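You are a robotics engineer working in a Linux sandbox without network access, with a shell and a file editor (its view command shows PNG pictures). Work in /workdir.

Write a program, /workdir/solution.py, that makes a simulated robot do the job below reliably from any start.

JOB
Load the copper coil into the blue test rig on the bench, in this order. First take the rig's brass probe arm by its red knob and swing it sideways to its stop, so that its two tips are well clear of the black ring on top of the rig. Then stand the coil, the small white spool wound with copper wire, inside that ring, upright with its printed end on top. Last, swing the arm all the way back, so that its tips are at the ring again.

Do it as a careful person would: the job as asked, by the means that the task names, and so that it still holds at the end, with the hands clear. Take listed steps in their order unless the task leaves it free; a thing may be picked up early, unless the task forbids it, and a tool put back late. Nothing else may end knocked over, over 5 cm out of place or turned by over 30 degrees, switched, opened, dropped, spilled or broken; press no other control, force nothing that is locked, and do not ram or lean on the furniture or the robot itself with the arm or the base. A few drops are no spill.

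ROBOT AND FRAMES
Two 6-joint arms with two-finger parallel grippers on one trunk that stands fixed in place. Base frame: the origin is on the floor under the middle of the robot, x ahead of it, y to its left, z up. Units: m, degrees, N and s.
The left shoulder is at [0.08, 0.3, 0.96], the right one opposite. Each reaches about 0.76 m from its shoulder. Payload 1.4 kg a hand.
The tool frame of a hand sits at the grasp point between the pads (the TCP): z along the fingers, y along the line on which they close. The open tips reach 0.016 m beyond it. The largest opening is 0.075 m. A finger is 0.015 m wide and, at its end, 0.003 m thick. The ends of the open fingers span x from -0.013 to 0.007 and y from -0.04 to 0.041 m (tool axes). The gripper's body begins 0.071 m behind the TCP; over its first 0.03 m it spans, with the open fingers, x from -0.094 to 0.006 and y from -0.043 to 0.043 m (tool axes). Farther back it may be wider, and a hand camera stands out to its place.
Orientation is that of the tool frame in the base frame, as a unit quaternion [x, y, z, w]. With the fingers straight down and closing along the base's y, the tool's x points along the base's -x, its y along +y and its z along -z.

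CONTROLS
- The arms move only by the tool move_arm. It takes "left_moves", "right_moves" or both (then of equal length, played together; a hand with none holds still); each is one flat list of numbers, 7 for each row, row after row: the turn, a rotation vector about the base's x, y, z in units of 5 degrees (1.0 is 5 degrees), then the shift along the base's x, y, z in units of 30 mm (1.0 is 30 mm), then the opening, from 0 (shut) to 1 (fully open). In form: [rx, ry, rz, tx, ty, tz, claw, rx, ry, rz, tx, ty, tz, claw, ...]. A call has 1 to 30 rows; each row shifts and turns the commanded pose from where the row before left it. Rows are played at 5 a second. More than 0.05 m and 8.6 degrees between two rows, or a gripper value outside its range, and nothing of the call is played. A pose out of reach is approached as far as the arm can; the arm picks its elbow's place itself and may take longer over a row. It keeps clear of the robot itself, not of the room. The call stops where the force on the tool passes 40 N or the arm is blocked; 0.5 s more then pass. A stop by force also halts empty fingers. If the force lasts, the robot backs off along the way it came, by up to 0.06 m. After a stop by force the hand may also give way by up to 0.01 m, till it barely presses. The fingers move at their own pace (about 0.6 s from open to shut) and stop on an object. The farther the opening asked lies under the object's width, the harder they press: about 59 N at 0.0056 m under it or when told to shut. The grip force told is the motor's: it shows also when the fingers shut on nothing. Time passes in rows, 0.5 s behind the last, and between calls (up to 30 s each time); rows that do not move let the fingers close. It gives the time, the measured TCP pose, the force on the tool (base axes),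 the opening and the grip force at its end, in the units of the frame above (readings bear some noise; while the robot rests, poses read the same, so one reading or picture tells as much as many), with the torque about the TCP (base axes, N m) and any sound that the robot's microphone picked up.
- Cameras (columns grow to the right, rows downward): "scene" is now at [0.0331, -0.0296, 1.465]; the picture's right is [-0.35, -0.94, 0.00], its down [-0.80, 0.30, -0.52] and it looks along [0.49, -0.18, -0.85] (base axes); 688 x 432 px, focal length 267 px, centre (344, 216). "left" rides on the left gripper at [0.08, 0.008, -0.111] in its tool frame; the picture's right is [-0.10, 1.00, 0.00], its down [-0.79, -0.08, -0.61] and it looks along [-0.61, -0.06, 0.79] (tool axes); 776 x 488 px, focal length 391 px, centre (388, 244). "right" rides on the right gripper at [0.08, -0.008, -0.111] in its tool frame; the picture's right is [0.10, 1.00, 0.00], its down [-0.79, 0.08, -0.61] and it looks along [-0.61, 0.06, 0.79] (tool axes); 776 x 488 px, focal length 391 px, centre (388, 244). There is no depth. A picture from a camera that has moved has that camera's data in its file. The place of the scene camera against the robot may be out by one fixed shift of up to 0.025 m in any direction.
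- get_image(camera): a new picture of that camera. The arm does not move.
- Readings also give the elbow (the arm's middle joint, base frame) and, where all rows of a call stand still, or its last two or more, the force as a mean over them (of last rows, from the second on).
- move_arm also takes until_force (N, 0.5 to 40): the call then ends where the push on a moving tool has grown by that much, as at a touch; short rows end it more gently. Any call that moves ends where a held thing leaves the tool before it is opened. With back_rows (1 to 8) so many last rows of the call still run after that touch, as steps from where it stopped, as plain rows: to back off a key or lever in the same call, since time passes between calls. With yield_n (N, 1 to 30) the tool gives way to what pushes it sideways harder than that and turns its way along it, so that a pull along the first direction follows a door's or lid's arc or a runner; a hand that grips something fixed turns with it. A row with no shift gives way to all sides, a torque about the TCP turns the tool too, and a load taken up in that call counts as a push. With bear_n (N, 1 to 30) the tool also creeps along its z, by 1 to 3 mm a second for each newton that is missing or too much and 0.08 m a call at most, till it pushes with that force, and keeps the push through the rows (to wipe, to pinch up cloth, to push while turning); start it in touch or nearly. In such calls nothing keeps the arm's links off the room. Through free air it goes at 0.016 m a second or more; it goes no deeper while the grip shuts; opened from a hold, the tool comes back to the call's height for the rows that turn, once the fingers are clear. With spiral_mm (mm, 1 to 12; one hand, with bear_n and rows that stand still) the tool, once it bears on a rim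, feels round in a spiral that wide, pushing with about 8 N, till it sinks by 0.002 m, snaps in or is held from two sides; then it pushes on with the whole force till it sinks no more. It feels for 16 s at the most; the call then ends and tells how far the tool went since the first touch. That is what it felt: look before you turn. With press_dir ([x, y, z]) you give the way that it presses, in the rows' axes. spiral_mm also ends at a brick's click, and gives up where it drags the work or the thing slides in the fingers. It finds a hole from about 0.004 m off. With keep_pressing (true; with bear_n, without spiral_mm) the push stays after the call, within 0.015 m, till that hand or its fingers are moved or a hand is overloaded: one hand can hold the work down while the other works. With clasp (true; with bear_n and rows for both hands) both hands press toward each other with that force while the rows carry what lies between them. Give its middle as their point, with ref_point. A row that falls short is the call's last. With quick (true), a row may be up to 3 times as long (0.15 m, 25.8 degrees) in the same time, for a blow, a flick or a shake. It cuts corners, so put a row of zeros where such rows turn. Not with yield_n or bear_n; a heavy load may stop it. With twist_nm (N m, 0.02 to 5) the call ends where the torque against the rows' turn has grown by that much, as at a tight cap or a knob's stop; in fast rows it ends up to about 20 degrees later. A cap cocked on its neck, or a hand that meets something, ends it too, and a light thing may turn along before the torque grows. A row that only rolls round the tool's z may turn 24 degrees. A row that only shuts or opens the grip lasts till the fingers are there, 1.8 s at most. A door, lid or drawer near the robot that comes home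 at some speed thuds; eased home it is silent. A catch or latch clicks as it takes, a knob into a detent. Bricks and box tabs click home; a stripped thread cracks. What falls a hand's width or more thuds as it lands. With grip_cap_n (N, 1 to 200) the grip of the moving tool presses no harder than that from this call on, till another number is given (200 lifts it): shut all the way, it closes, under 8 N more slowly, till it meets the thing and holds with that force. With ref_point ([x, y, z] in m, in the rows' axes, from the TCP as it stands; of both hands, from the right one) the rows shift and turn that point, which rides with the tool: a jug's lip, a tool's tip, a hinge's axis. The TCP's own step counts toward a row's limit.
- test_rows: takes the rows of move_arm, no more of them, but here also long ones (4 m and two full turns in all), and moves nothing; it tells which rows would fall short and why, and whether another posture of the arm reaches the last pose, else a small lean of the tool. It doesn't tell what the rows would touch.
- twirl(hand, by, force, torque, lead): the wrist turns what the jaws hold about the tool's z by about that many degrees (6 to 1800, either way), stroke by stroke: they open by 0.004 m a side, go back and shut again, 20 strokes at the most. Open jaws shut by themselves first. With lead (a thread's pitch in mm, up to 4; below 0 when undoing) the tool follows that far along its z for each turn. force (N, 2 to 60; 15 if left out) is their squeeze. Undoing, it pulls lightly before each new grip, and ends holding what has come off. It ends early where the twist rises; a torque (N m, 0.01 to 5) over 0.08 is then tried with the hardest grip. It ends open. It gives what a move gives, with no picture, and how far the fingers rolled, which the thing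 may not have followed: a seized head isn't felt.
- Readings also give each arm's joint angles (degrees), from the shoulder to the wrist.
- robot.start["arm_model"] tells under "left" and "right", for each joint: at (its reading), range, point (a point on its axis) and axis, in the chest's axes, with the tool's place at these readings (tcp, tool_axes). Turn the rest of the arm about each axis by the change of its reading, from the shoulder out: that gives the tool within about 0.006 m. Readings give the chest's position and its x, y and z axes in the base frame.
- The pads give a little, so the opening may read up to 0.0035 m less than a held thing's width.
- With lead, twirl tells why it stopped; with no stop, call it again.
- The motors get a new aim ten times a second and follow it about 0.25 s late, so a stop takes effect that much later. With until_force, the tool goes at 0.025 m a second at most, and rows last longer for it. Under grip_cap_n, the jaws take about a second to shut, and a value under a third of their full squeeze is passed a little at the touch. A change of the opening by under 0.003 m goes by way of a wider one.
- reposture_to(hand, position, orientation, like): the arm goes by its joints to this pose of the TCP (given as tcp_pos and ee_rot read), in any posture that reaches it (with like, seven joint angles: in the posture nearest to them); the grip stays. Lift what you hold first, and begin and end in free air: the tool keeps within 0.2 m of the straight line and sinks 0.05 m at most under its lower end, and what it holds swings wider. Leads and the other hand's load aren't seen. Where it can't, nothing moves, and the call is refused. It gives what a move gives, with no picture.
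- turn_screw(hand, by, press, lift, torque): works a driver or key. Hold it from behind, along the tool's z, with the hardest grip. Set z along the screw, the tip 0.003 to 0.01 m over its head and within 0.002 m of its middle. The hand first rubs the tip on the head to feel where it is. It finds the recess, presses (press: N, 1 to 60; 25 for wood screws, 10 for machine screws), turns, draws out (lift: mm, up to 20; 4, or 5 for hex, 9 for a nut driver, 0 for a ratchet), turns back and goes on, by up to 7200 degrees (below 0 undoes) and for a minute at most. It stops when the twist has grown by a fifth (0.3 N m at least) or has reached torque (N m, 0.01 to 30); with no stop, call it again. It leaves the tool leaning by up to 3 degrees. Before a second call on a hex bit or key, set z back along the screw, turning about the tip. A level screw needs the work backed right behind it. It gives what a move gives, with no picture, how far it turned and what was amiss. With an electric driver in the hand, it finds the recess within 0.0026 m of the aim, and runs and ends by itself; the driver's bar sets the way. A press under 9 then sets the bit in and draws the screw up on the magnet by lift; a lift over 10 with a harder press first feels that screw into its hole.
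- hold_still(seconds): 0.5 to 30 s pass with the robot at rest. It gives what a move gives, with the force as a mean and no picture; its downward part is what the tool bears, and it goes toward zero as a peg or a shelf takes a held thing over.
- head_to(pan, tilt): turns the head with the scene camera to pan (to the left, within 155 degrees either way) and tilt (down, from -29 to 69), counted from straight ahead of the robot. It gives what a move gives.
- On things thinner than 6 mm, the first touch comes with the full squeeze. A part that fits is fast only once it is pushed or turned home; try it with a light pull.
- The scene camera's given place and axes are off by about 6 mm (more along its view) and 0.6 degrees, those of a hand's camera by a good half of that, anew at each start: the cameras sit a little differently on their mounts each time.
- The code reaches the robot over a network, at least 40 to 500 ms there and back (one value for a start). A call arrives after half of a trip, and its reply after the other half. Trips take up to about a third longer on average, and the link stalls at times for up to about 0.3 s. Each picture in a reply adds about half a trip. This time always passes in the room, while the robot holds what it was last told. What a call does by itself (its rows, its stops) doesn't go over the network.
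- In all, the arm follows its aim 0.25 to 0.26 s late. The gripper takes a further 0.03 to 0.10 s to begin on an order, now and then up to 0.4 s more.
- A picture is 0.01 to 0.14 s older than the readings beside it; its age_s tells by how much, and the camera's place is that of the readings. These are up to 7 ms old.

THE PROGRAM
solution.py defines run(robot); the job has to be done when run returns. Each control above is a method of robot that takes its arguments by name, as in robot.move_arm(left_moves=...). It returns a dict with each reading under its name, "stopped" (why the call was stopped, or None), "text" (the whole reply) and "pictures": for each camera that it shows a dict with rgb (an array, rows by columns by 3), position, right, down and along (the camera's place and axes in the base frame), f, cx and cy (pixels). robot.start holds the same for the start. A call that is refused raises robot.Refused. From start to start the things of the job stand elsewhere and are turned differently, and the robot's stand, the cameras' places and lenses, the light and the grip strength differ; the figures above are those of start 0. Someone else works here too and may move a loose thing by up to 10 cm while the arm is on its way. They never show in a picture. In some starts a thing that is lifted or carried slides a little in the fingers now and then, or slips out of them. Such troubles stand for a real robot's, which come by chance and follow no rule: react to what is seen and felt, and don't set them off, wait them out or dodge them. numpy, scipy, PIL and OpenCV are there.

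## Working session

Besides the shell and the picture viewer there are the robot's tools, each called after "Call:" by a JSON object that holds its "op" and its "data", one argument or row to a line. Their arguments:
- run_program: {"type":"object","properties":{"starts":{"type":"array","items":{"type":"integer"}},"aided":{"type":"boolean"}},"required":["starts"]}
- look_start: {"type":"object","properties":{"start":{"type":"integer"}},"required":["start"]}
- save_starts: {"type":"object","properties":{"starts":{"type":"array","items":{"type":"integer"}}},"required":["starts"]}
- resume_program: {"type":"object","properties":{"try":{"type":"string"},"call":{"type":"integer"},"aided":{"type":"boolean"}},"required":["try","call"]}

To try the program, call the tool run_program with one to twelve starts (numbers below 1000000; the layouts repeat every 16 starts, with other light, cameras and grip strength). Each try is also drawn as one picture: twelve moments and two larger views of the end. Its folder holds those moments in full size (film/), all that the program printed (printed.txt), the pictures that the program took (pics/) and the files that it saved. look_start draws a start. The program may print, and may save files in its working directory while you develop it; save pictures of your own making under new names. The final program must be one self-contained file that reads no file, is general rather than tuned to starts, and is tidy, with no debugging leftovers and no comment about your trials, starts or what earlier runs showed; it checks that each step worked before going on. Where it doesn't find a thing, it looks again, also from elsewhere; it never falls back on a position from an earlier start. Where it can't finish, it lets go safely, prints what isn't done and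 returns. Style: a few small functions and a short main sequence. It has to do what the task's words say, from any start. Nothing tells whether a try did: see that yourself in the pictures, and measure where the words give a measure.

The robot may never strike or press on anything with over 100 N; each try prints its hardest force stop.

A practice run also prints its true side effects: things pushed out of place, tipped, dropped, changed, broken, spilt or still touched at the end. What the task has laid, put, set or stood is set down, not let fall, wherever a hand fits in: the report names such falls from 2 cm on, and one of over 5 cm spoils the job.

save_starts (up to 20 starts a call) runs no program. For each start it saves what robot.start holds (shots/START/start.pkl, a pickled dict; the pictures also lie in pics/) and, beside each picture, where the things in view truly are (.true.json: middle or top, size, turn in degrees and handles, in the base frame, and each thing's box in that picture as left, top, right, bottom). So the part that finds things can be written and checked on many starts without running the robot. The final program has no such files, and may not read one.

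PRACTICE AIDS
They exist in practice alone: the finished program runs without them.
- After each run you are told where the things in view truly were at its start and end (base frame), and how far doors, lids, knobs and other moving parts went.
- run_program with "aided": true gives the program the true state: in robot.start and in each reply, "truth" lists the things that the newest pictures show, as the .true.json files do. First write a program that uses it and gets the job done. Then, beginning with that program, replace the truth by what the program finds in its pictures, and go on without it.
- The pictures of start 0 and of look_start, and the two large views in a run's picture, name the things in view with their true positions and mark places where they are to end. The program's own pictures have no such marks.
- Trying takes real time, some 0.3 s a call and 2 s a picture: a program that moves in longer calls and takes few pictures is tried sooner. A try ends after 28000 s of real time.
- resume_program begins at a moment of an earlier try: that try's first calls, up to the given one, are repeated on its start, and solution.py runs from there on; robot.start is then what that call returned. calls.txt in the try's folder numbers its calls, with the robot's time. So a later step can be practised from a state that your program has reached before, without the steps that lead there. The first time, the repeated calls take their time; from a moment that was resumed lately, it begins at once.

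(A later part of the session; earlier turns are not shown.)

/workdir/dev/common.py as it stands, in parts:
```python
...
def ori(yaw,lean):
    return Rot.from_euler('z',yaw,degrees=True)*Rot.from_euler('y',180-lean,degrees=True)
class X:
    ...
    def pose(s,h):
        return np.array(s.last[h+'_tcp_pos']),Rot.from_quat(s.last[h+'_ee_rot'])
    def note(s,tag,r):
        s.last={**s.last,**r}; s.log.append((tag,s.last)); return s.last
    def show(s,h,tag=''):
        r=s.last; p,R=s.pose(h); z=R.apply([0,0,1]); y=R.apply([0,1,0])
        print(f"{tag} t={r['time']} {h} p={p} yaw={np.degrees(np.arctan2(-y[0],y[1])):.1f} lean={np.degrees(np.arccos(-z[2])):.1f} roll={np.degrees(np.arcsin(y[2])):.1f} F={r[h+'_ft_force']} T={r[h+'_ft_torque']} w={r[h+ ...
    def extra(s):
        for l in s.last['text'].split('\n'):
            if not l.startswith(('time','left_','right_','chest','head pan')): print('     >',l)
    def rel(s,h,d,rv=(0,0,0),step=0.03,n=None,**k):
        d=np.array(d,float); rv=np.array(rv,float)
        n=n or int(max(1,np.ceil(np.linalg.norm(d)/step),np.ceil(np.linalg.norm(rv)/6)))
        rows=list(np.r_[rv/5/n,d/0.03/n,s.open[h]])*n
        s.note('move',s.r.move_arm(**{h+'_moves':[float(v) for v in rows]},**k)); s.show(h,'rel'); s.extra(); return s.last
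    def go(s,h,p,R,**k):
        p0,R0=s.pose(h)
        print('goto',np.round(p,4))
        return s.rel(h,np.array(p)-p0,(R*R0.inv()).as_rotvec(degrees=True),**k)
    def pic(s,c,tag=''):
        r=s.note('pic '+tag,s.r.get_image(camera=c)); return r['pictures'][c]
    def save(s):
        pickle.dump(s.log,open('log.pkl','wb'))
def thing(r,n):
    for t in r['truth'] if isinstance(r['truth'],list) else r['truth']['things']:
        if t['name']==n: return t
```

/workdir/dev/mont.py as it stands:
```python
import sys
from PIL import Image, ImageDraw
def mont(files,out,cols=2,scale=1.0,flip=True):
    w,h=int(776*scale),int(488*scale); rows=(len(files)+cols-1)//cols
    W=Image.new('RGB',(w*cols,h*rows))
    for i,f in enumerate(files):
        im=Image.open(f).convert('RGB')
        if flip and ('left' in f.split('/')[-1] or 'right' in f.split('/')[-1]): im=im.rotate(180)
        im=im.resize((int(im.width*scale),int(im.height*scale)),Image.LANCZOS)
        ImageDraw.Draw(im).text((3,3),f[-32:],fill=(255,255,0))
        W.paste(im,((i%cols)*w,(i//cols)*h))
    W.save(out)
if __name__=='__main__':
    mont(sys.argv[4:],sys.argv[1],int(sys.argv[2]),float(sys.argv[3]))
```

View /tmp/a.png

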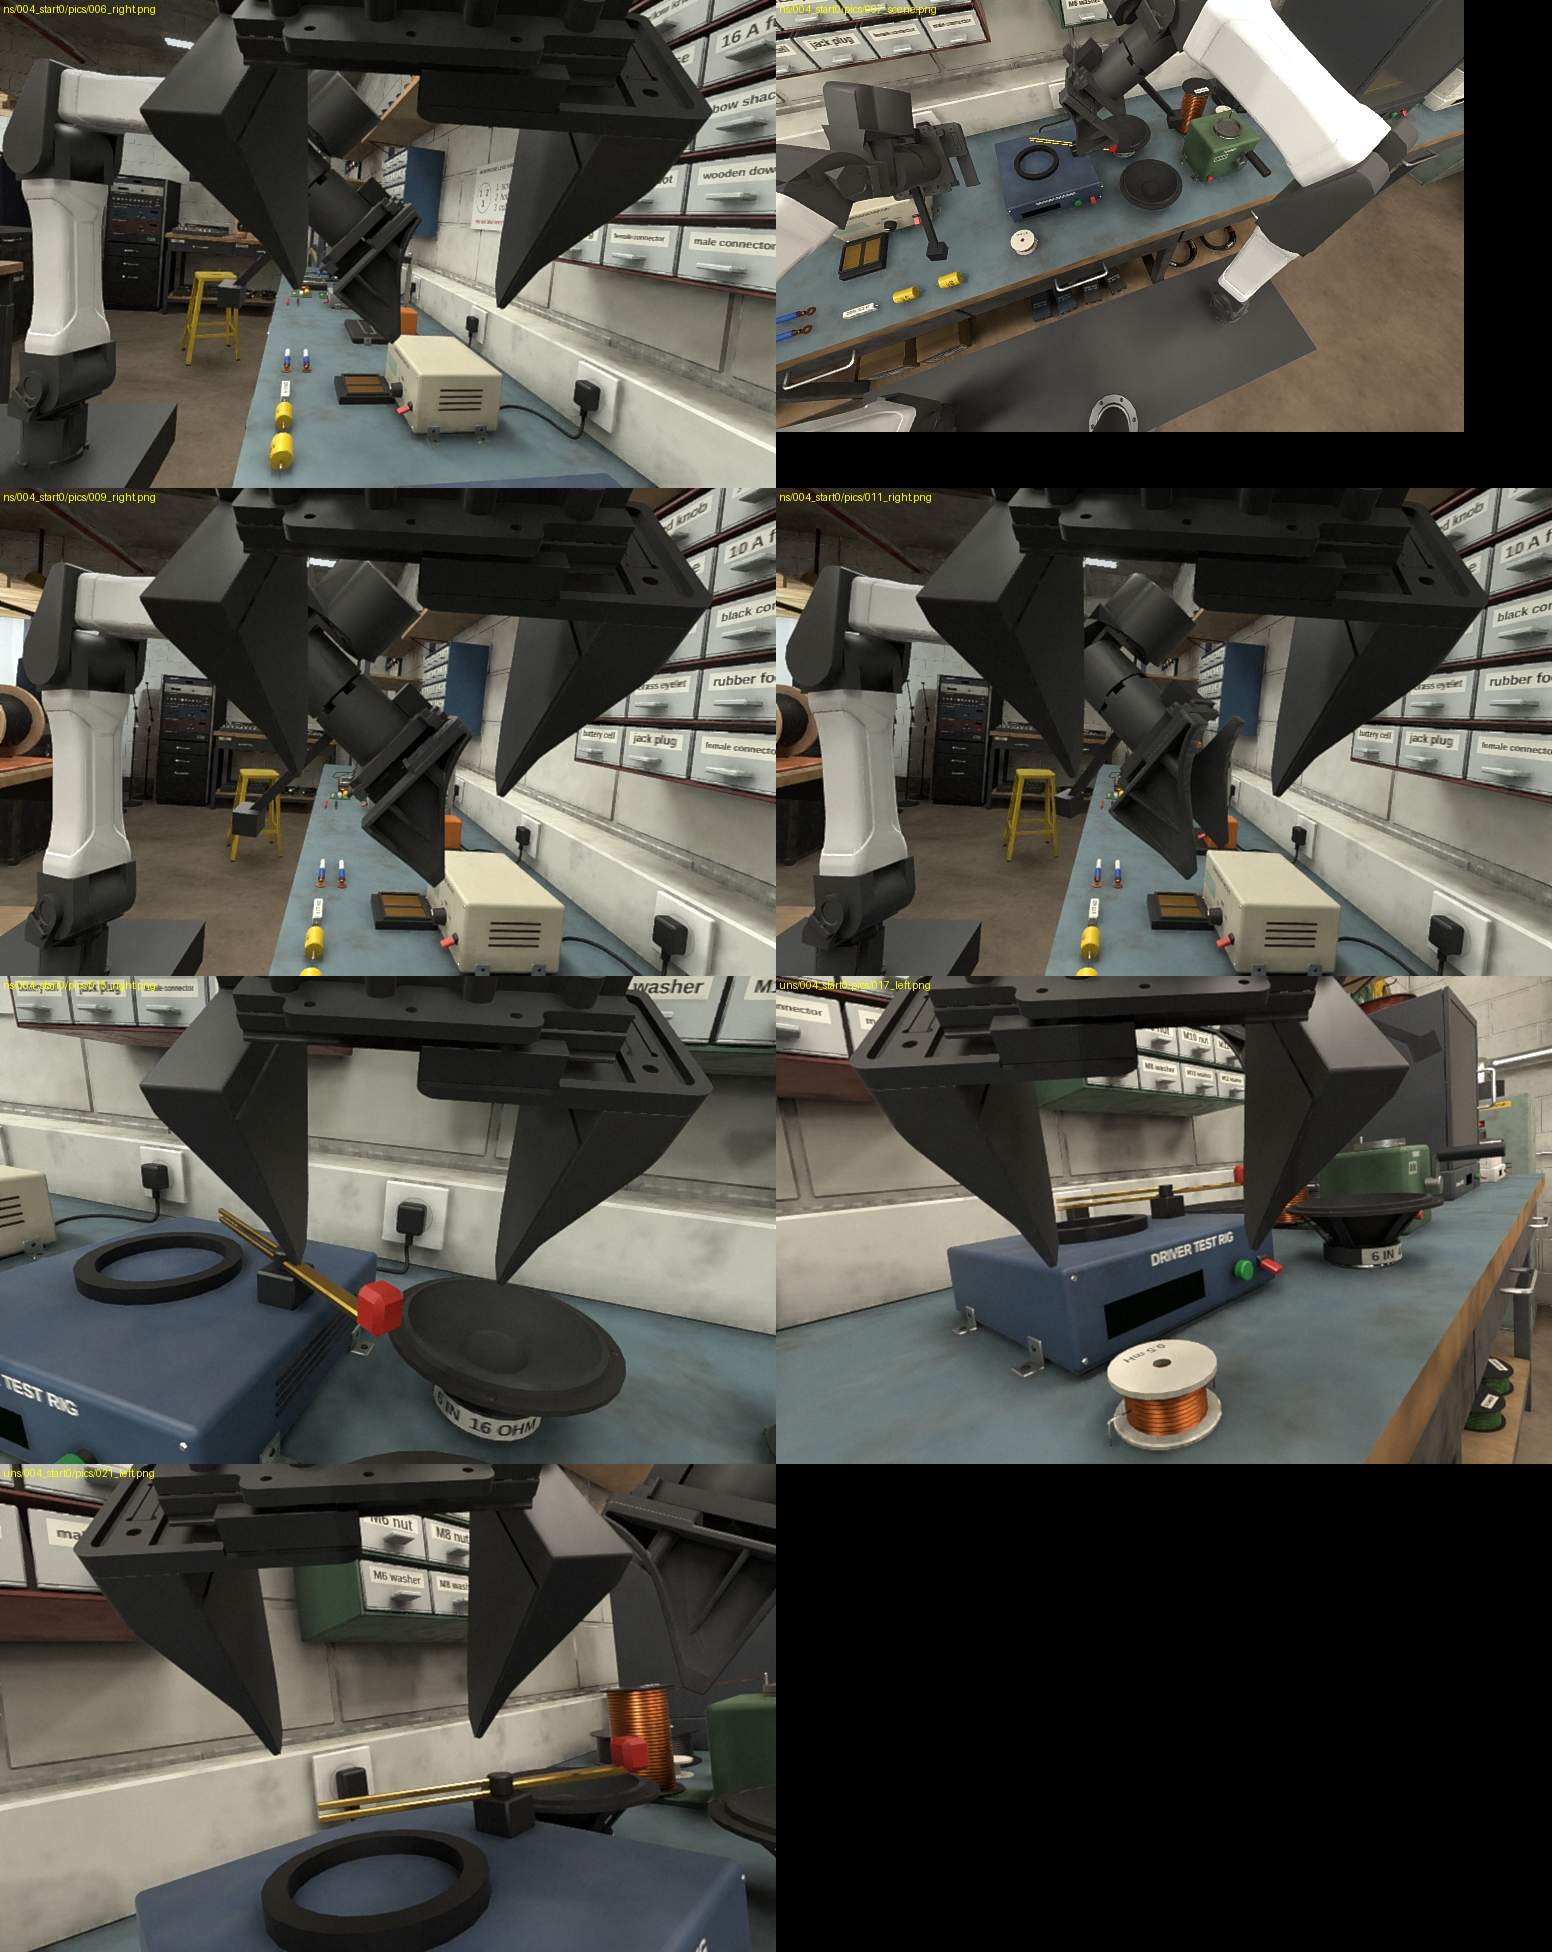

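```bash
cd /workdir; python3 - <<'EOF'
from PIL import Image
P='runs/004_start0/pics/'
def c(f,box,s): 
    im=Image.open(P+f).convert('RGB').rotate(180).crop(box); return im.resize((im.width*s,im.height*s),Image.BICUBIC)
W=Image.new('RGB',(1500,1200))
W.paste(c('017_left.png',(310,350,470,485),4),(0,0))
W.paste(c('015_right.png',(200,220,420,380),4),(640,0))
W.paste(c('009_right.png',(210,160,490,420),2),(0,640))
W.paste(c('021_left.png',(250,260,670,488),2),(600,660))
W.save('/tmp/a.png')
EOF
```

```text
(no output)
```

View /tmp/a.png

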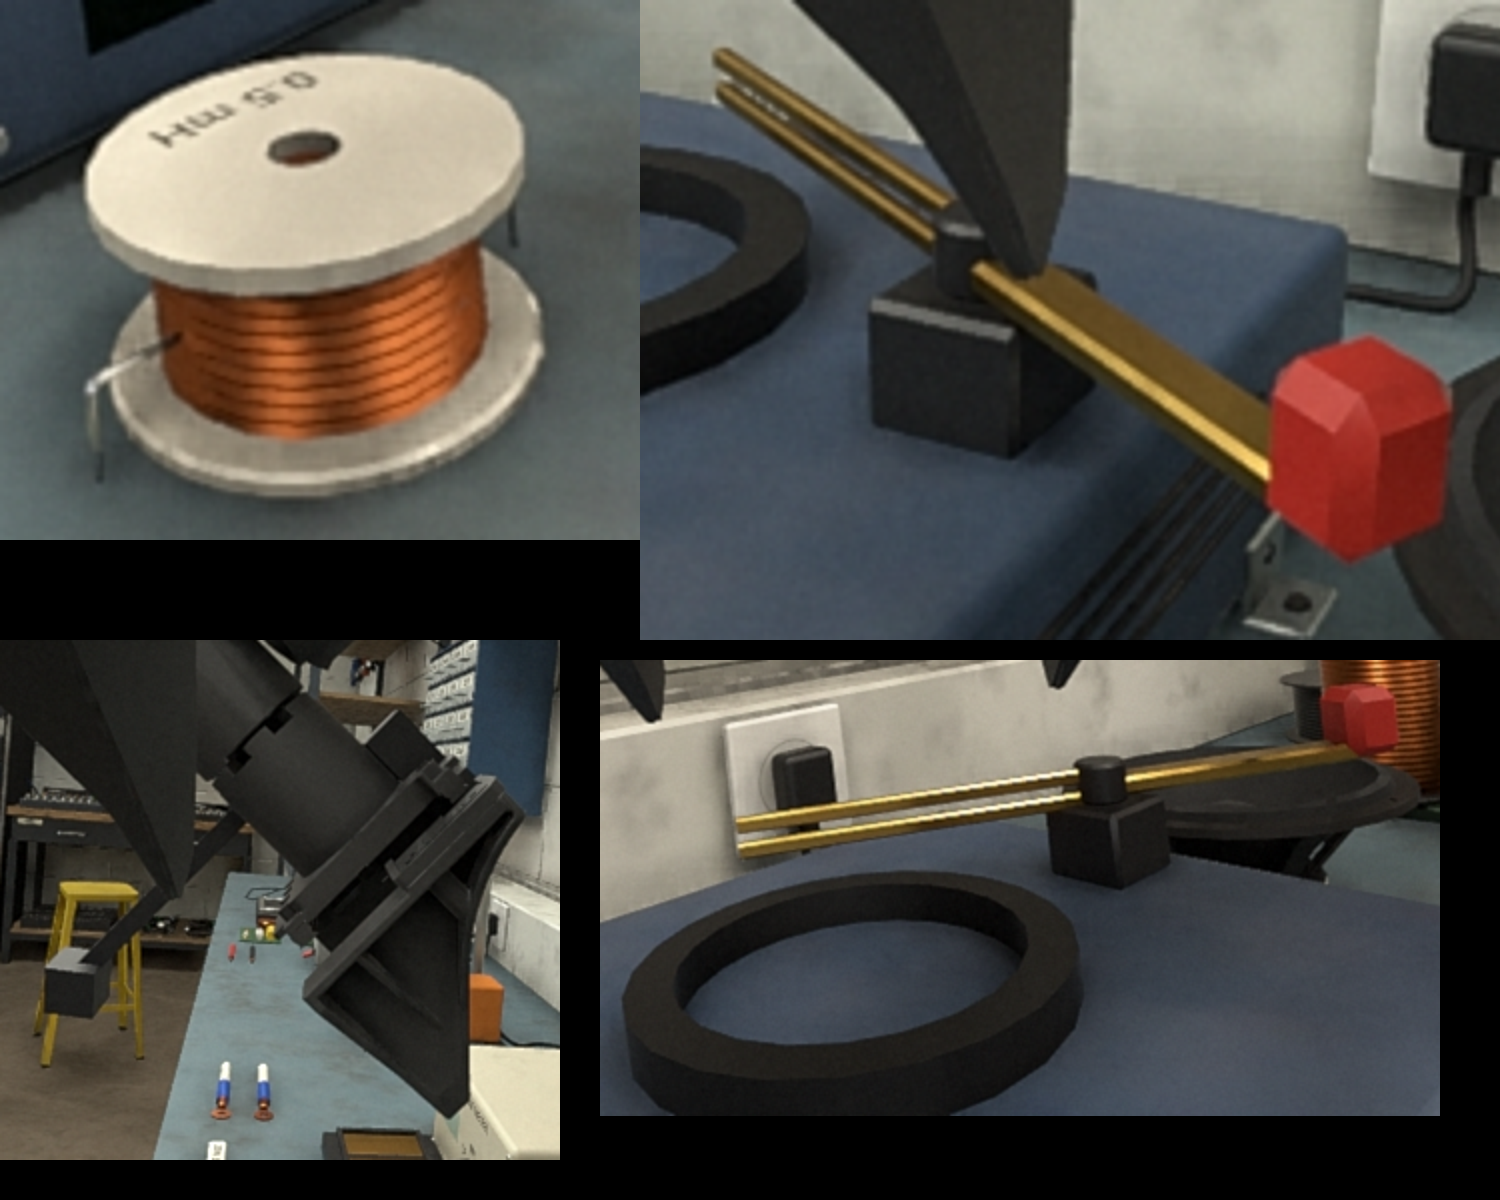

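```bash
cd /workdir && python3 - <<'EOF'
s=open('dev/common.py').read()
s=s.replace("if not l.startswith(('time','left_','right_','chest','head pan'))","if not l.startswith(('time','left_','right_','chest','head pan')) and 'joints allow' not in l")
s=s.replace(" pics={list(r.get('pictures',{}))}","")
s=s.replace("        print('goto',np.round(p,4))\n","")
s=s.replace("    def pic(","""    def fine(s,h,p,R,tol=0.0015,**k):
        for i in range(4):
            s.go(h,p,R,**k)
            if np.linalg.norm(s.pose(h)[0]-p)<tol: break
    def grip(s,h,o,n=3,**k):
        s.open[h]=o; s.rel(h,[0,0,0],n=n,**k)
    def pic(""")
open('dev/common.py','w').write(s)
EOF
cat > dev/e2.py <<'EOF'
def fwd(yaw): return np.array([np.cos(np.radians(yaw)),np.sin(np.radians(yaw)),0])
def run(robot):
    x=X(robot)
    try: body(x,robot)
    finally: x.save()
def body(x,robot):
    arm=thing(robot.start,'driver test rig contact arm'); knob=np.array(arm['handles'][0]); piv=np.array(arm['pivot'])
    ring=np.array(thing(robot.start,'driver test rig cradle')['top']); coil=np.array(thing(robot.start,'inductor coil')['centre'])
    for h,sg in (('left',1),('right',-1)):
        p,_=x.pose(h)
        x.go(h,[p[0],p[1],max(p[2],1.03)],ori(0,15))
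        x.go(h,[.33,.36*sg,1.12],ori(0,50))
        x.pic(h,'ready')
    x.note('head',robot.head_to(pan=0,tilt=52)); x.pic('scene')
    h='right'; L=45; U=np.array([0,0,1.])
    x.go(h,knob-.04*fwd(60)+.07*U,ori(60,L)); x.pic(h,'knob')
    x.fine(h,knob-.01*fwd(60)+.04*U,ori(60,L)); x.pic(h,'knob')
    x.fine(h,knob+.004*U,ori(60,L)); x.pic(h,'knob')
    x.grip(h,0,n=6,grip_cap_n=15); x.pic(h,'knob held')
    for i in range(7):
        p,R=x.pose(h)
        x.rel(h,[0,0,0],[0,0,-10],n=3,ref_point=[float(v) for v in (piv-p)*[1,1,0]],**({'until_force':10} if i>4 else {}))
        x.pic(h,'swing'); print('   ARM',thing(x.last,'driver test rig contact arm')['now'])
    x.grip(h,1); x.pic(h,'knob free'); print('   ARM',thing(x.last,'driver test rig contact arm')['now'])
    x.rel(h,[0,0,.05]); x.pic(h,'knob')
    x.go(h,[.33,-.36,1.12],ori(0,50)); x.pic('scene')
    h='left'; L=50; Y=-5
    x.go(h,coil-.03*fwd(Y)+.10*U,ori(Y,L)); x.pic(h,'coil')
    coil=np.array(thing(x.last,'inductor coil')['centre'])
    x.fine(h,coil+.055*U,ori(Y,L)); x.pic(h,'coil')
    coil=np.array(thing(x.last,'inductor coil')['centre'])
    x.fine(h,coil+.016*U,ori(Y,L)); x.pic(h,'coil')
    x.grip(h,0,n=6,grip_cap_n=30); x.pic(h,'coil held'); print(thing(x.last,'inductor coil'))
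    x.rel(h,[0,0,.10]); x.pic(h,'coil held'); c=thing(x.last,'inductor coil'); print(c)
    off=x.pose(h)[1].inv().apply(np.array(c['centre'])-x.pose(h)[0]); print('off',off)
    Y=-30; R=ori(Y,L); goal=ring+.004*U-R.apply(off)
    x.go(h,goal+.04*U-.05*fwd(Y),R); x.pic(h,'ring'); print(thing(x.last,'inductor coil'))
    x.fine(h,goal+.03*U,R); x.pic(h,'ring'); c=thing(x.last,'inductor coil'); print(c)
    x.fine(h,x.pose(h)[0]+ring+.02*U-np.array(c['centre']),R); x.pic(h,'ring'); c=thing(x.last,'inductor coil'); print(c)
    for i in range(6):
        x.rel(h,[0,0,-.004]); x.pic(h,'ring'); print(thing(x.last,'inductor coil'))
    x.grip(h,.85); x.pic(h,'placed'); print(thing(x.last,'inductor coil'))
    x.rel(h,[-.01,0,.05]); x.pic(h,'placed'); print(thing(x.last,'inductor coil'))
    x.go(h,[.33,.36,1.12],ori(0,50)); x.pic('scene')
EOF
cat dev/common.py dev/e2.py > solution.py
```

```text
(no output)
```

Call:
{"op": "run_program", "data": {
  "starts": [0],
  "aided": true
}}

```text
start 0: the program ran to its end; ended at 65 s after 76 calls; force stops 0; side effects: none; picture: runs/005_start0/film.png
truly, at the start (base frame, m): driver test rig contact arm middle [0.527, -0.15, 0.969], turned to 60.0 degrees (shut 0.0, open 60.0); inductor coil middle [0.366, 0.086, 0.874], turned 83.0 degrees; driver test rig cradle top [0.55, 0.0, 0.935], turned -90.0 degrees; coil winder crank middle [0.34, -0.515, 0.956], turned to 0.0 degrees (shut 0.0, open 360.0); capacitor middle [0.33, 0.26, 0.874], turned -90.0 degrees; capacitor middle [0.33, 0.355, 0.872], turned -90.0 degrees; coil winder reset button middle [0.371, -0.435, 0.89], slid to -0.0 (shut 0.0, open 0.004); coil winder chuck middle [0.435, -0.49, 0.995], turned to 0.0 degrees (shut 0.0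, open 360.0); power resistor middle [0.33, 0.45, 0.867], turned -90.0 degrees; component meter power switch middle [0.508, 0.322, 0.895], turned to -25.0 degrees (shut -25.0, open 25.0); woofer middle [0.39, -0.26, 0.895], turned -90.0 degrees; sleeved lead middle [0.33, 0.609, 0.865], turned -90.0 degrees; sleeved lead middle [0.37, 0.609, 0.865], turned -90.0 degrees; coil winder supply spool middle [0.6, -0.49, 0.943], turned to 0.0 degrees (shut 0.0, open 360.0); driver test rig sweep button middle [0.421, -0.07, 0.893], slid to -0.0 (shut 0.0, open 0.004); crossover drawer middle [0.454, -0.66, 0.73], slid to 0.0 (shut 0.0, open 0.38)
truly, at the end (base frame, m): driver test rig contact arm middle [0.504, -0.11, 0.969], turned to -0.0 degrees (shut 0.0, open 60.0); inductor coil middle [0.558, -0.003, 0.949], turned 58.0 degrees; driver test rig cradle top [0.55, 0.0, 0.935], turned -90.0 degrees; coil winder chuck middle [0.435, -0.49, 0.995], turned to 0.0 degrees (shut 0.0, open 360.0); coil winder crank middle [0.34, -0.515, 0.956], turned to 0.0 degrees (shut 0.0, open 360.0); woofer middle [0.39, -0.26, 0.895], turned -90.0 degrees; coil winder reset button middle [0.371, -0.435, 0.89], slid to -0.0 (shut 0.0, open 0.004); capacitor middle [0.33, 0.355, 0.872], turned -90.0 degrees; capacitor middle [0.33, 0.26, 0.874], turned -90.0 degrees; power resistor middle [0.33, 0.45, 0.867], turned -90.0 degrees; component meter range dial middle [0.51, 0.38, 0.9], turned to 0.0 degrees (shut 0.0, open 120.0); component meter power switch middle [0.508, 0.322, 0.895], turned to -25.0 degrees (shut -25.0, open 25.0); coil winder supply spool middle [0.6, -0.49, 0.943], turned to 0.0 degrees (shut 0.0, open 360.0); driver test rig power switch middle [0.418, -0.11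, 0.888], turned to -25.0 degrees (shut -25.0, open 25.0); woofer middle [0.59, -0.26, 0.895], turned -90.0 degrees; sleeved lead middle [0.33, 0.609, 0.865], turned -90.0 degrees
truly, parts that move: driver test rig contact arm turns from 0 (shut) to 60 (open) degrees: 60 at the start, -0 to 60 on the way, -0 at the end; coil winder crank turns from 0 (shut) to 360 (open) degrees: 0 at the start, 0 to 0 on the way, 0 at the end; coil winder reset button slides from 0 (shut) to 4 (open) mm: -0 at the start, -0 to -0 on the way, -0 at the end; coil winder chuck turns from 0 (shut) to 360 (open) degrees: 0 at the start, 0 to 0 on the way, 0 at the end; component meter power switch turns from -25 (shut) to 25 (open) degrees: -25 at the start, -25 to -25 on the way, -25 at the end; coil winder supply spool turns from 0 (shut) to 360 (open) degrees: 0 at the start, 0 to 0 on the way, 0 at the end; driver test rig sweep button slides from 0 (shut) to 4 (open) mm: -0 at the start, -0 to -0 on the way, -0 at the end; crossover drawer slides from 0 (shut) to 380 (open) mm: 0 at the start, 0 to 0 on the way, 0 at the end
_top_z': [0.936, 0.966]}
rel t=54.9 left p=[0.5502 0.0044 0.9637] yaw=-30.0 lean=50.1 roll=-0.1 F=[3.1, -1.3, 1.5] T=[0.03, 0.14, 0.02] w=0.0553 g=25.6 q=[31.3, 33.5, 0.0, 76.8, 19.6, 91.0, 1.0] stop=None
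{'name': 'inductor coil', 'centre': [0.552, 0.001, 0.95], 'size': [0.07, 0.056, 0.028], 'yaw': 58.0, 'tilt': 1, 'foot_top_z': [0.935, 0.965]}
rel t=55.9 left p=[0.5526 0.003  0.9638] yaw=-30.0 lean=51.0 roll=-0.1 F=[5.2, -4.2, 3.8] T=[-0.01, 0.21, -0.02] w=0.0553 g=25.4 q=[31.3, 33.5, 0.0, 77.4, 18.0, 91.0, 0.9] stop=None
{'name': 'inductor coil', 'centre': [0.555, -0.001, 0.95], 'size': [0.07, 0.056, 0.028], 'yaw': 58.0, 'tilt': 2, 'foot_top_z': [0.935, 0.966]}
rel t=56.9 left p=[0.5543 0.0022 0.9635] yaw=-30.0 lean=51.8 roll=-0.1 F=[0.6, -1.5, 2.2] T=[0.05, 0.19, 0.0] w=0.0553 g=25.7 q=[31.3, 33.5, 0.0, 77.8, 16.9, 91.0, 0.9] stop=None
{'name': 'inductor coil', 'centre': [0.557, -0.001, 0.95], 'size': [0.07, 0.056, 0.028], 'yaw': 58.0, 'tilt': 3, 'foot_top_z': [0.935, 0.966]}
rel t=57.8 left p=[5.566e-01 8.000e-04 9.633e-01] yaw=-29.9 lean=52.6 roll=-0.1 F=[3.5, -2.1, 2.6] T=[0.05, 0.23, 0.02] w=0.0553 g=25.7 q=[31.3, 33.5, 0.0, 78.5, 15.4, 91.0, 0.9] stop=None
{'name': 'inductor coil', 'centre': [0.559, -0.003, 0.95], 'size': [0.07, 0.056, 0.028], 'yaw': 58.0, 'tilt': 3, 'foot_top_z': [0.935, 0.966]}
rel t=58.8 left p=[5.569e-01 2.000e-04 9.623e-01] yaw=-29.9 lean=53.0 roll=-0.1 F=[2.7, -1.4, 2.9] T=[0.01, 0.19, -0.03] w=0.0553 g=26.1 q=[31.3, 33.5, 0.0, 78.9, 14.6, 91.0, 0.9] stop=None
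{'name': 'inductor coil', 'centre': [0.559, -0.003, 0.95], 'size': [0.07, 0.056, 0.028], 'yaw': 59.0, 'tilt': 1, 'foot_top_z': [0.935, 0.964]}
rel t=60.3 left p=[5.569e-01 4.000e-04 9.621e-01] yaw=-29.9 lean=53.0 roll=-0.1 F=[2.6, -1.8, 2.7] T=[-0.06, 0.0, 0.0] w=0.0643 g=0.1 q=[31.3, 33.5, 0.0, 78.9, 14.6, 91.0, 0.9] stop=None
{'name': 'inductor coil', 'centre': [0.559, -0.003, 0.949], 'size': [0.07, 0.056, 0.028], 'yaw': 58.0, 'tilt': 0, 'foot_top_z': [0.935, 0.963]}
rel t=61.5 left p=[0.5472 0.0044 0.9891] yaw=-30.0 lean=50.6 roll=-0.0 F=[-0.3, 0.1, -3.0] T=[-0.08, -0.05, -0.06] w=0.0643 g=0.2 q=[31.5, 32.1, 0.0, 73.5, 23.9, 91.1, 0.9] stop=None
{'name': 'inductor coil', 'centre': [0.558, -0.003, 0.949], 'size': [0.07, 0.056, 0.028], 'yaw': 58.0, 'tilt': 0, 'foot_top_z': [0.935, 0.963]}
rel t=65.2 left p=[0.3285 0.3592 1.128 ] yaw=0.4 lean=50.9 roll=0.1 F=[1.2, -1.8, -3.8] T=[0.05, -0.08, 0.12] w=0.0643 g=0.0 q=[-19.2, -27.2, 0.0, 102.4, 55.4, 75.5, -12.2] stop=None
```

```bash
cd /workdir; cut -c1-230 runs/005_start0/printed.txt | sed "s/'name': 'inductor coil', //; s/'size': \[0.07, 0.056, 0.028\], //; s/ stop=None//; s/T=\[[^]]*\] //" | head -64; ls runs/005_start0/pics/*.png | xargs -n1 basename | tr '\n' ' '
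```

```text
rel t=1.4 left p=[0.3058 0.3    1.0328] yaw=-0.2 lean=14.6 roll=0.1 F=[3.4, -1.5, 3.3] w=0.075 g=0.0 q=[0.0, -8.4, 0.0, 99.5, 74.3, 90.1, -0.1]
rel t=3.2 left p=[0.3292 0.3613 1.12  ] yaw=0.4 lean=50.1 roll=-0.2 F=[0.3, -2.3, 0.5] w=0.075 g=0.1 q=[-19.8, -27.0, 0.0, 103.9, 54.7, 75.2, -12.5]
rel t=4.5 right p=[ 0.2382 -0.4611  1.0352] yaw=-0.4 lean=14.5 roll=-0.1 F=[2.5, -0.1, 2.5] w=0.075 g=0.1 q=[-41.8, -8.4, 0.0, 98.7, 78.7, 80.6, -40.6]
rel t=6.4 right p=[ 0.3293 -0.3619  1.1183] yaw=0.3 lean=50.2 roll=0.1 F=[2.4, -1.2, 4.2] w=0.075 g=0.0 q=[-20.3, -27.0, 0.0, 104.2, 54.5, 74.1, -13.5]
rel t=10.7 right p=[ 0.4784 -0.2318  1.0483] yaw=59.6 lean=45.2 roll=-0.7 F=[-7.5, 1.0, -4.8] w=0.075 g=0.0 q=[-0.8, 15.9, 0.0, 76.7, 60.6, 52.3, -51.4]
rel t=11.8 right p=[ 0.4964 -0.2039  1.0246] yaw=60.5 lean=45.8 roll=0.0 F=[-4.8, -1.8, -1.6] w=0.075 g=0.1 q=[2.8, 19.2, 0.0, 78.4, 53.7, 52.6, -47.8]
rel t=12.6 right p=[ 0.4956 -0.2059  1.0163] yaw=60.1 lean=45.0 roll=0.2 F=[-1.2, -0.1, 0.7] w=0.075 g=0.1 q=[2.8, 19.2, 0.0, 79.8, 52.8, 53.5, -47.7]
rel t=13.4 right p=[ 0.4955 -0.2058  1.0164] yaw=60.1 lean=45.0 roll=0.2 F=[-1.2, -0.7, 0.7] w=0.075 g=0.0 q=[2.8, 19.2, 0.0, 79.8, 52.8, 53.5, -47.7]
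rel t=14.2 right p=[ 0.4952 -0.2058  1.0134] yaw=59.6 lean=44.6 roll=0.2 F=[0.5, 0.0, -1.3] w=0.075 g=0.1 q=[2.9, 19.2, 0.0, 80.4, 52.1, 53.9, -47.2]
rel t=15.3 right p=[ 0.4999 -0.1977  0.99  ] yaw=60.2 lean=45.4 roll=-0.8 F=[5.4, -0.5, 2.6] w=0.075 g=0.1 q=[4.0, 19.1, 0.0, 86.2, 44.8, 54.0, -46.7]
rel t=16.1 right p=[ 0.4992 -0.1969  0.9819] yaw=59.8 lean=45.2 roll=0.2 F=[1.9, -0.7, 2.3] w=0.075 g=0.1 q=[4.0, 19.7, 0.0, 87.1, 43.9, 54.1, -46.1]
rel t=21.7 right p=[ 0.4995 -0.1966  0.9788] yaw=59.9 lean=44.9 roll=0.0 F=[0.1, -2.0, 1.5] w=0.02 g=11.9 q=[4.1, 19.7, 0.0, 87.7, 43.2, 54.3, -46.0]
rel t=23.0 right p=[ 0.4858 -0.1869  0.9783] yaw=51.2 lean=45.0 roll=0.5 F=[2.8, -1.3, 3.5] w=0.02 g=11.7 q=[6.9, 13.6, 0.0, 96.8, 34.3, 60.2, -34.4]
   ARM 50.1
rel t=24.4 right p=[ 0.4722 -0.1734  0.978 ] yaw=40.4 lean=44.5 roll=0.4 F=[6.6, -0.2, 3.6] w=0.02 g=11.5 q=[11.4, 8.2, 0.0, 104.2, 27.0, 69.8, -21.3]
   ARM 39.1
rel t=25.7 right p=[ 0.4626 -0.1591  0.9772] yaw=30.6 lean=44.3 roll=0.4 F=[2.7, -0.7, 2.6] w=0.02 g=11.7 q=[16.3, 5.3, 0.0, 108.0, 23.3, 79.8, -9.9]
   ARM 29.3
rel t=27.1 right p=[ 0.4557 -0.1439  0.9772] yaw=20.8 lean=44.0 roll=0.5 F=[3.9, 0.3, 3.5] w=0.02 g=11.9 q=[21.5, 4.7, 0.0, 108.9, 22.5, 90.0, 0.8]
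   ARM 19.7
rel t=28.4 right p=[ 0.4506 -0.1263  0.9764] yaw=10.6 lean=44.9 roll=0.3 F=[-2.0, -3.6, 0.1] w=0.02 g=11.2 q=[27.1, 5.3, 0.0, 108.5, 22.4, 101.3, 12.1]
   ARM 9.4
rel t=29.9 right p=[ 0.4494 -0.1098  0.9763] yaw=1.0 lean=44.8 roll=0.3 F=[-6.3, -6.4, 0.2] w=0.02 g=11.6 q=[31.8, 8.6, 0.0, 104.2, 26.6, 111.0, 23.1]
   ARM -0.0
rel t=31.8 right p=[ 0.4507 -0.1082  0.9753] yaw=-10.3 lean=44.3 roll=-2.4 F=[-1.9, -7.4, 0.1] w=0.0235 g=17.8 q=[34.6, 14.0, 0.0, 96.4, 36.3, 120.8, 34.4]
   ARM -0.0
rel t=33.5 right p=[ 0.451  -0.0968  0.9777] yaw=-10.2 lean=44.8 roll=-0.3 F=[-2.8, -3.6, -1.8] w=0.075 g=0.0 q=[35.5, 14.2, 0.0, 96.0, 35.3, 120.4, 36.0]
   ARM -0.0
rel t=34.7 right p=[ 0.4519 -0.0937  1.0258] yaw=-10.2 lean=44.8 roll=0.3 F=[-3.6, -2.2, -3.5] w=0.075 g=0.0 q=[35.7, 14.2, 0.0, 85.1, 45.9, 120.2, 36.3]
rel t=37.6 right p=[ 0.3314 -0.3574  1.1179] yaw=-0.2 lean=49.4 roll=0.4 F=[1.0, 2.0, -4.6] w=0.075 g=0.0 q=[-18.5, -26.5, 0.0, 103.7, 54.8, 76.0, -11.8]
rel t=40.5 left p=[0.3361 0.09   0.9717] yaw=-5.5 lean=49.7 roll=0.7 F=[-1.2, 2.0, -1.0] w=0.075 g=0.0 q=[48.7, -9.9, 0.0, 125.4, 24.1, 121.8, 30.8]
rel t=41.7 left p=[0.3682 0.0819 0.9367] yaw=-4.5 lean=50.9 roll=-0.7 F=[0.2, -2.3, 3.2] w=0.075 g=0.0 q=[45.2, -2.3, 0.0, 128.0, 11.0, 120.0, 28.9]
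rel t=42.5 left p=[0.3664 0.0866 0.9283] yaw=-4.8 lean=50.2 roll=-0.2 F=[-0.6, -1.0, 2.3] w=0.075 g=0.0 q=[44.7, -2.2, 0.0, 129.7, 9.8, 119.5, 28.3]
rel t=43.6 left p=[0.366  0.0866 0.8906] yaw=-5.1 lean=49.9 roll=-0.3 F=[-0.9, -1.6, 2.3] w=0.075 g=0.2 q=[44.5, 2.1, 0.0, 134.8, 0.4, 118.9, 28.0]
rel t=46.6 left p=[0.3663 0.0869 0.8895] yaw=-5.3 lean=50.1 roll=-0.0 F=[-0.6, -0.2, 1.2] w=0.0553 g=25.7 q=[44.4, 2.2, 0.0, 135.2, -0.2, 118.8, 27.5]
{'centre': [0.366, 0.084, 0.874], 'yaw': 83.0, 'tilt': 0, 'foot_top_z': [0.86, 0.888]}
rel t=48.1 left p=[0.3612 0.0918 0.9725] yaw=-5.7 lean=47.8 roll=1.8 F=[-0.8, 3.7, -5.7] w=0.0553 g=25.9 q=[44.4, -5.3, 0.0, 120.4, 24.9, 118.6, 27.3]
{'centre': [0.361, 0.089, 0.956], 'yaw': 83.0, 'tilt': 3, 'foot_top_z': [0.94, 0.972]}
off [ 0.01208962 -0.00331865  0.01108863]
rel t=50.1 left p=[0.5044 0.0257 1.001 ] yaw=-29.7 lean=50.1 roll=-1.6 F=[-2.5, 1.4, -0.4] w=0.0553 g=25.9 q=[31.6, 21.0, 0.0, 86.8, 22.1, 90.6, 2.6]
{'centre': [0.506, 0.022, 0.988], 'yaw': 59.0, 'tilt': 1, 'foot_top_z': [0.973, 1.003]}
rel t=51.2 left p=[0.5497 0.0012 0.9869] yaw=-30.4 lean=49.9 roll=-0.2 F=[-9.8, 5.5, -3.7] w=0.0553 g=26.1 q=[31.5, 33.5, 0.0, 71.4, 25.0, 90.8, 0.9]
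rel t=52.0 left p=[0.5513 0.0028 0.9866] yaw=-30.0 lean=50.0 roll=-0.1 F=[-2.7, 2.1, -1.3] w=0.0553 g=25.5 q=[31.4, 33.6, 0.0, 71.3, 25.0, 90.9, 1.0]
{'centre': [0.553, -0.001, 0.972], 'yaw': 58.0, 'tilt': 1, 'foot_top_z': [0.958, 0.987]}
rel t=53.0 left p=[0.5486 0.0046 0.9692] yaw=-29.9 lean=49.5 roll=-0.1 F=[4.9, -3.5, 1.2] w=0.0553 g=25.8 q=[31.4, 33.5, 0.0, 75.2, 21.9, 91.0, 1.0]
{'centre': [0.55, 0.002, 0.954], 'yaw': 58.0, 'tilt': 1, 'foot_top_z': [0.94, 0.969]}
rel t=53.9 left p=[0.5488 0.0049 0.9651] yaw=-29.9 lean=49.5 roll=-0.1 F=[1.4, -1.1, 0.9] w=0.0553 g=25.6 q=[31.3, 33.5, 0.0, 76.1, 20.9, 91.0, 1.0]
{'centre': [0.55, 0.002, 0.951], 'yaw': 58.0, 'tilt': 1, 'foot_top_z': [0.936, 0.966]}
rel t=54.9 left p=[0.5502 0.0044 0.9637] yaw=-30.0 lean=50.1 roll=-0.1 F=[3.1, -1.3, 1.5] w=0.0553 g=25.6 q=[31.3, 33.5, 0.0, 76.8, 19.6, 91.0, 1.0]
{'centre': [0.552, 0.001, 0.95], 'yaw': 58.0, 'tilt': 1, 'foot_top_z': [0.935, 0.965]}
rel t=55.9 left p=[0.5526 0.003  0.9638] yaw=-30.0 lean=51.0 roll=-0.1 F=[5.2, -4.2, 3.8] w=0.0553 g=25.4 q=[31.3, 33.5, 0.0, 77.4, 18.0, 91.0, 0.9]
{'centre': [0.555, -0.001, 0.95], 'yaw': 58.0, 'tilt': 2, 'foot_top_z': [0.935, 0.966]}
rel t=56.9 left p=[0.5543 0.0022 0.9635] yaw=-30.0 lean=51.8 roll=-0.1 F=[0.6, -1.5, 2.2] w=0.0553 g=25.7 q=[31.3, 33.5, 0.0, 77.8, 16.9, 91.0, 0.9]
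{'centre': [0.557, -0.001, 0.95], 'yaw': 58.0, 'tilt': 3, 'foot_top_z': [0.935, 0.966]}
rel t=57.8 left p=[5.566e-01 8.000e-04 9.633e-01] yaw=-29.9 lean=52.6 roll=-0.1 F=[3.5, -2.1, 2.6] w=0.0553 g=25.7 q=[31.3, 33.5, 0.0, 78.5, 15.4, 91.0, 0.9]
{'centre': [0.559, -0.003, 0.95], 'yaw': 58.0, 'tilt': 3, 'foot_top_z': [0.935, 0.966]}
rel t=58.8 left p=[5.569e-01 2.000e-04 9.623e-01] yaw=-29.9 lean=53.0 roll=-0.1 F=[2.7, -1.4, 2.9] w=0.0553 g=26.1 q=[31.3, 33.5, 0.0, 78.9, 14.6, 91.0, 0.9]
{'centre': [0.559, -0.003, 0.95], 'yaw': 59.0, 'tilt': 1, 'foot_top_z': [0.935, 0.964]}
rel t=60.3 left p=[5.569e-01 4.000e-04 9.621e-01] yaw=-29.9 lean=53.0 roll=-0.1 F=[2.6, -1.8, 2.7] w=0.0643 g=0.1 q=[31.3, 33.5, 0.0, 78.9, 14.6, 91.0, 0.9]
{'centre': [0.559, -0.003, 0.949], 'yaw': 58.0, 'tilt': 0, 'foot_top_z': [0.935, 0.963]}
rel t=61.5 left p=[0.5472 0.0044 0.9891] yaw=-30.0 lean=50.6 roll=-0.0 F=[-0.3, 0.1, -3.0] w=0.0643 g=0.2 q=[31.5, 32.1, 0.0, 73.5, 23.9, 91.1, 0.9]
{'centre': [0.558, -0.003, 0.949], 'yaw': 58.0, 'tilt': 0, 'foot_top_z': [0.935, 0.963]}
rel t=65.2 left p=[0.3285 0.3592 1.128 ] yaw=0.4 lean=50.9 roll=0.1 F=[1.2, -1.8, -3.8] w=0.0643 g=0.0 q=[-19.2, -27.2, 0.0, 102.4, 55.4, 75.5, -12.2]
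000_left.png 000_right.png 000_scene.png 003_left.png 007_right.png 009_scene.png 011_right.png 017_right.png 020_right.png 023_right.png 025_right.png 027_right.png 029_right.png 032_right.png 034_right.png 036_right.png 038_right.png 041_right.png 043_right.png 045_scene.png 047_left.png 050_left.png 053_left.png 055_left.png 057_left.png 060_left.png 063_left.png 065_left.png 067_left.png 069_left.png 072_left.png 074_left.png 076_left.png 078_left.png 080_left.png 083_left.png 085_scene.png 
```

```bash
cd /workdir; P=runs/005_start0/pics; python3 dev/mont.py /tmp/a.png 3 0.66 $P/{017_right,020_right,023_right,036_right,041_right,043_right,047_left,050_left,053_left,055_left,057_left,060_left}.png;  python3 dev/mont.py /tmp/b.png 2 1 $P/{063_left,067_left,080_left,083_left}.png
```

```text
(no output)
```

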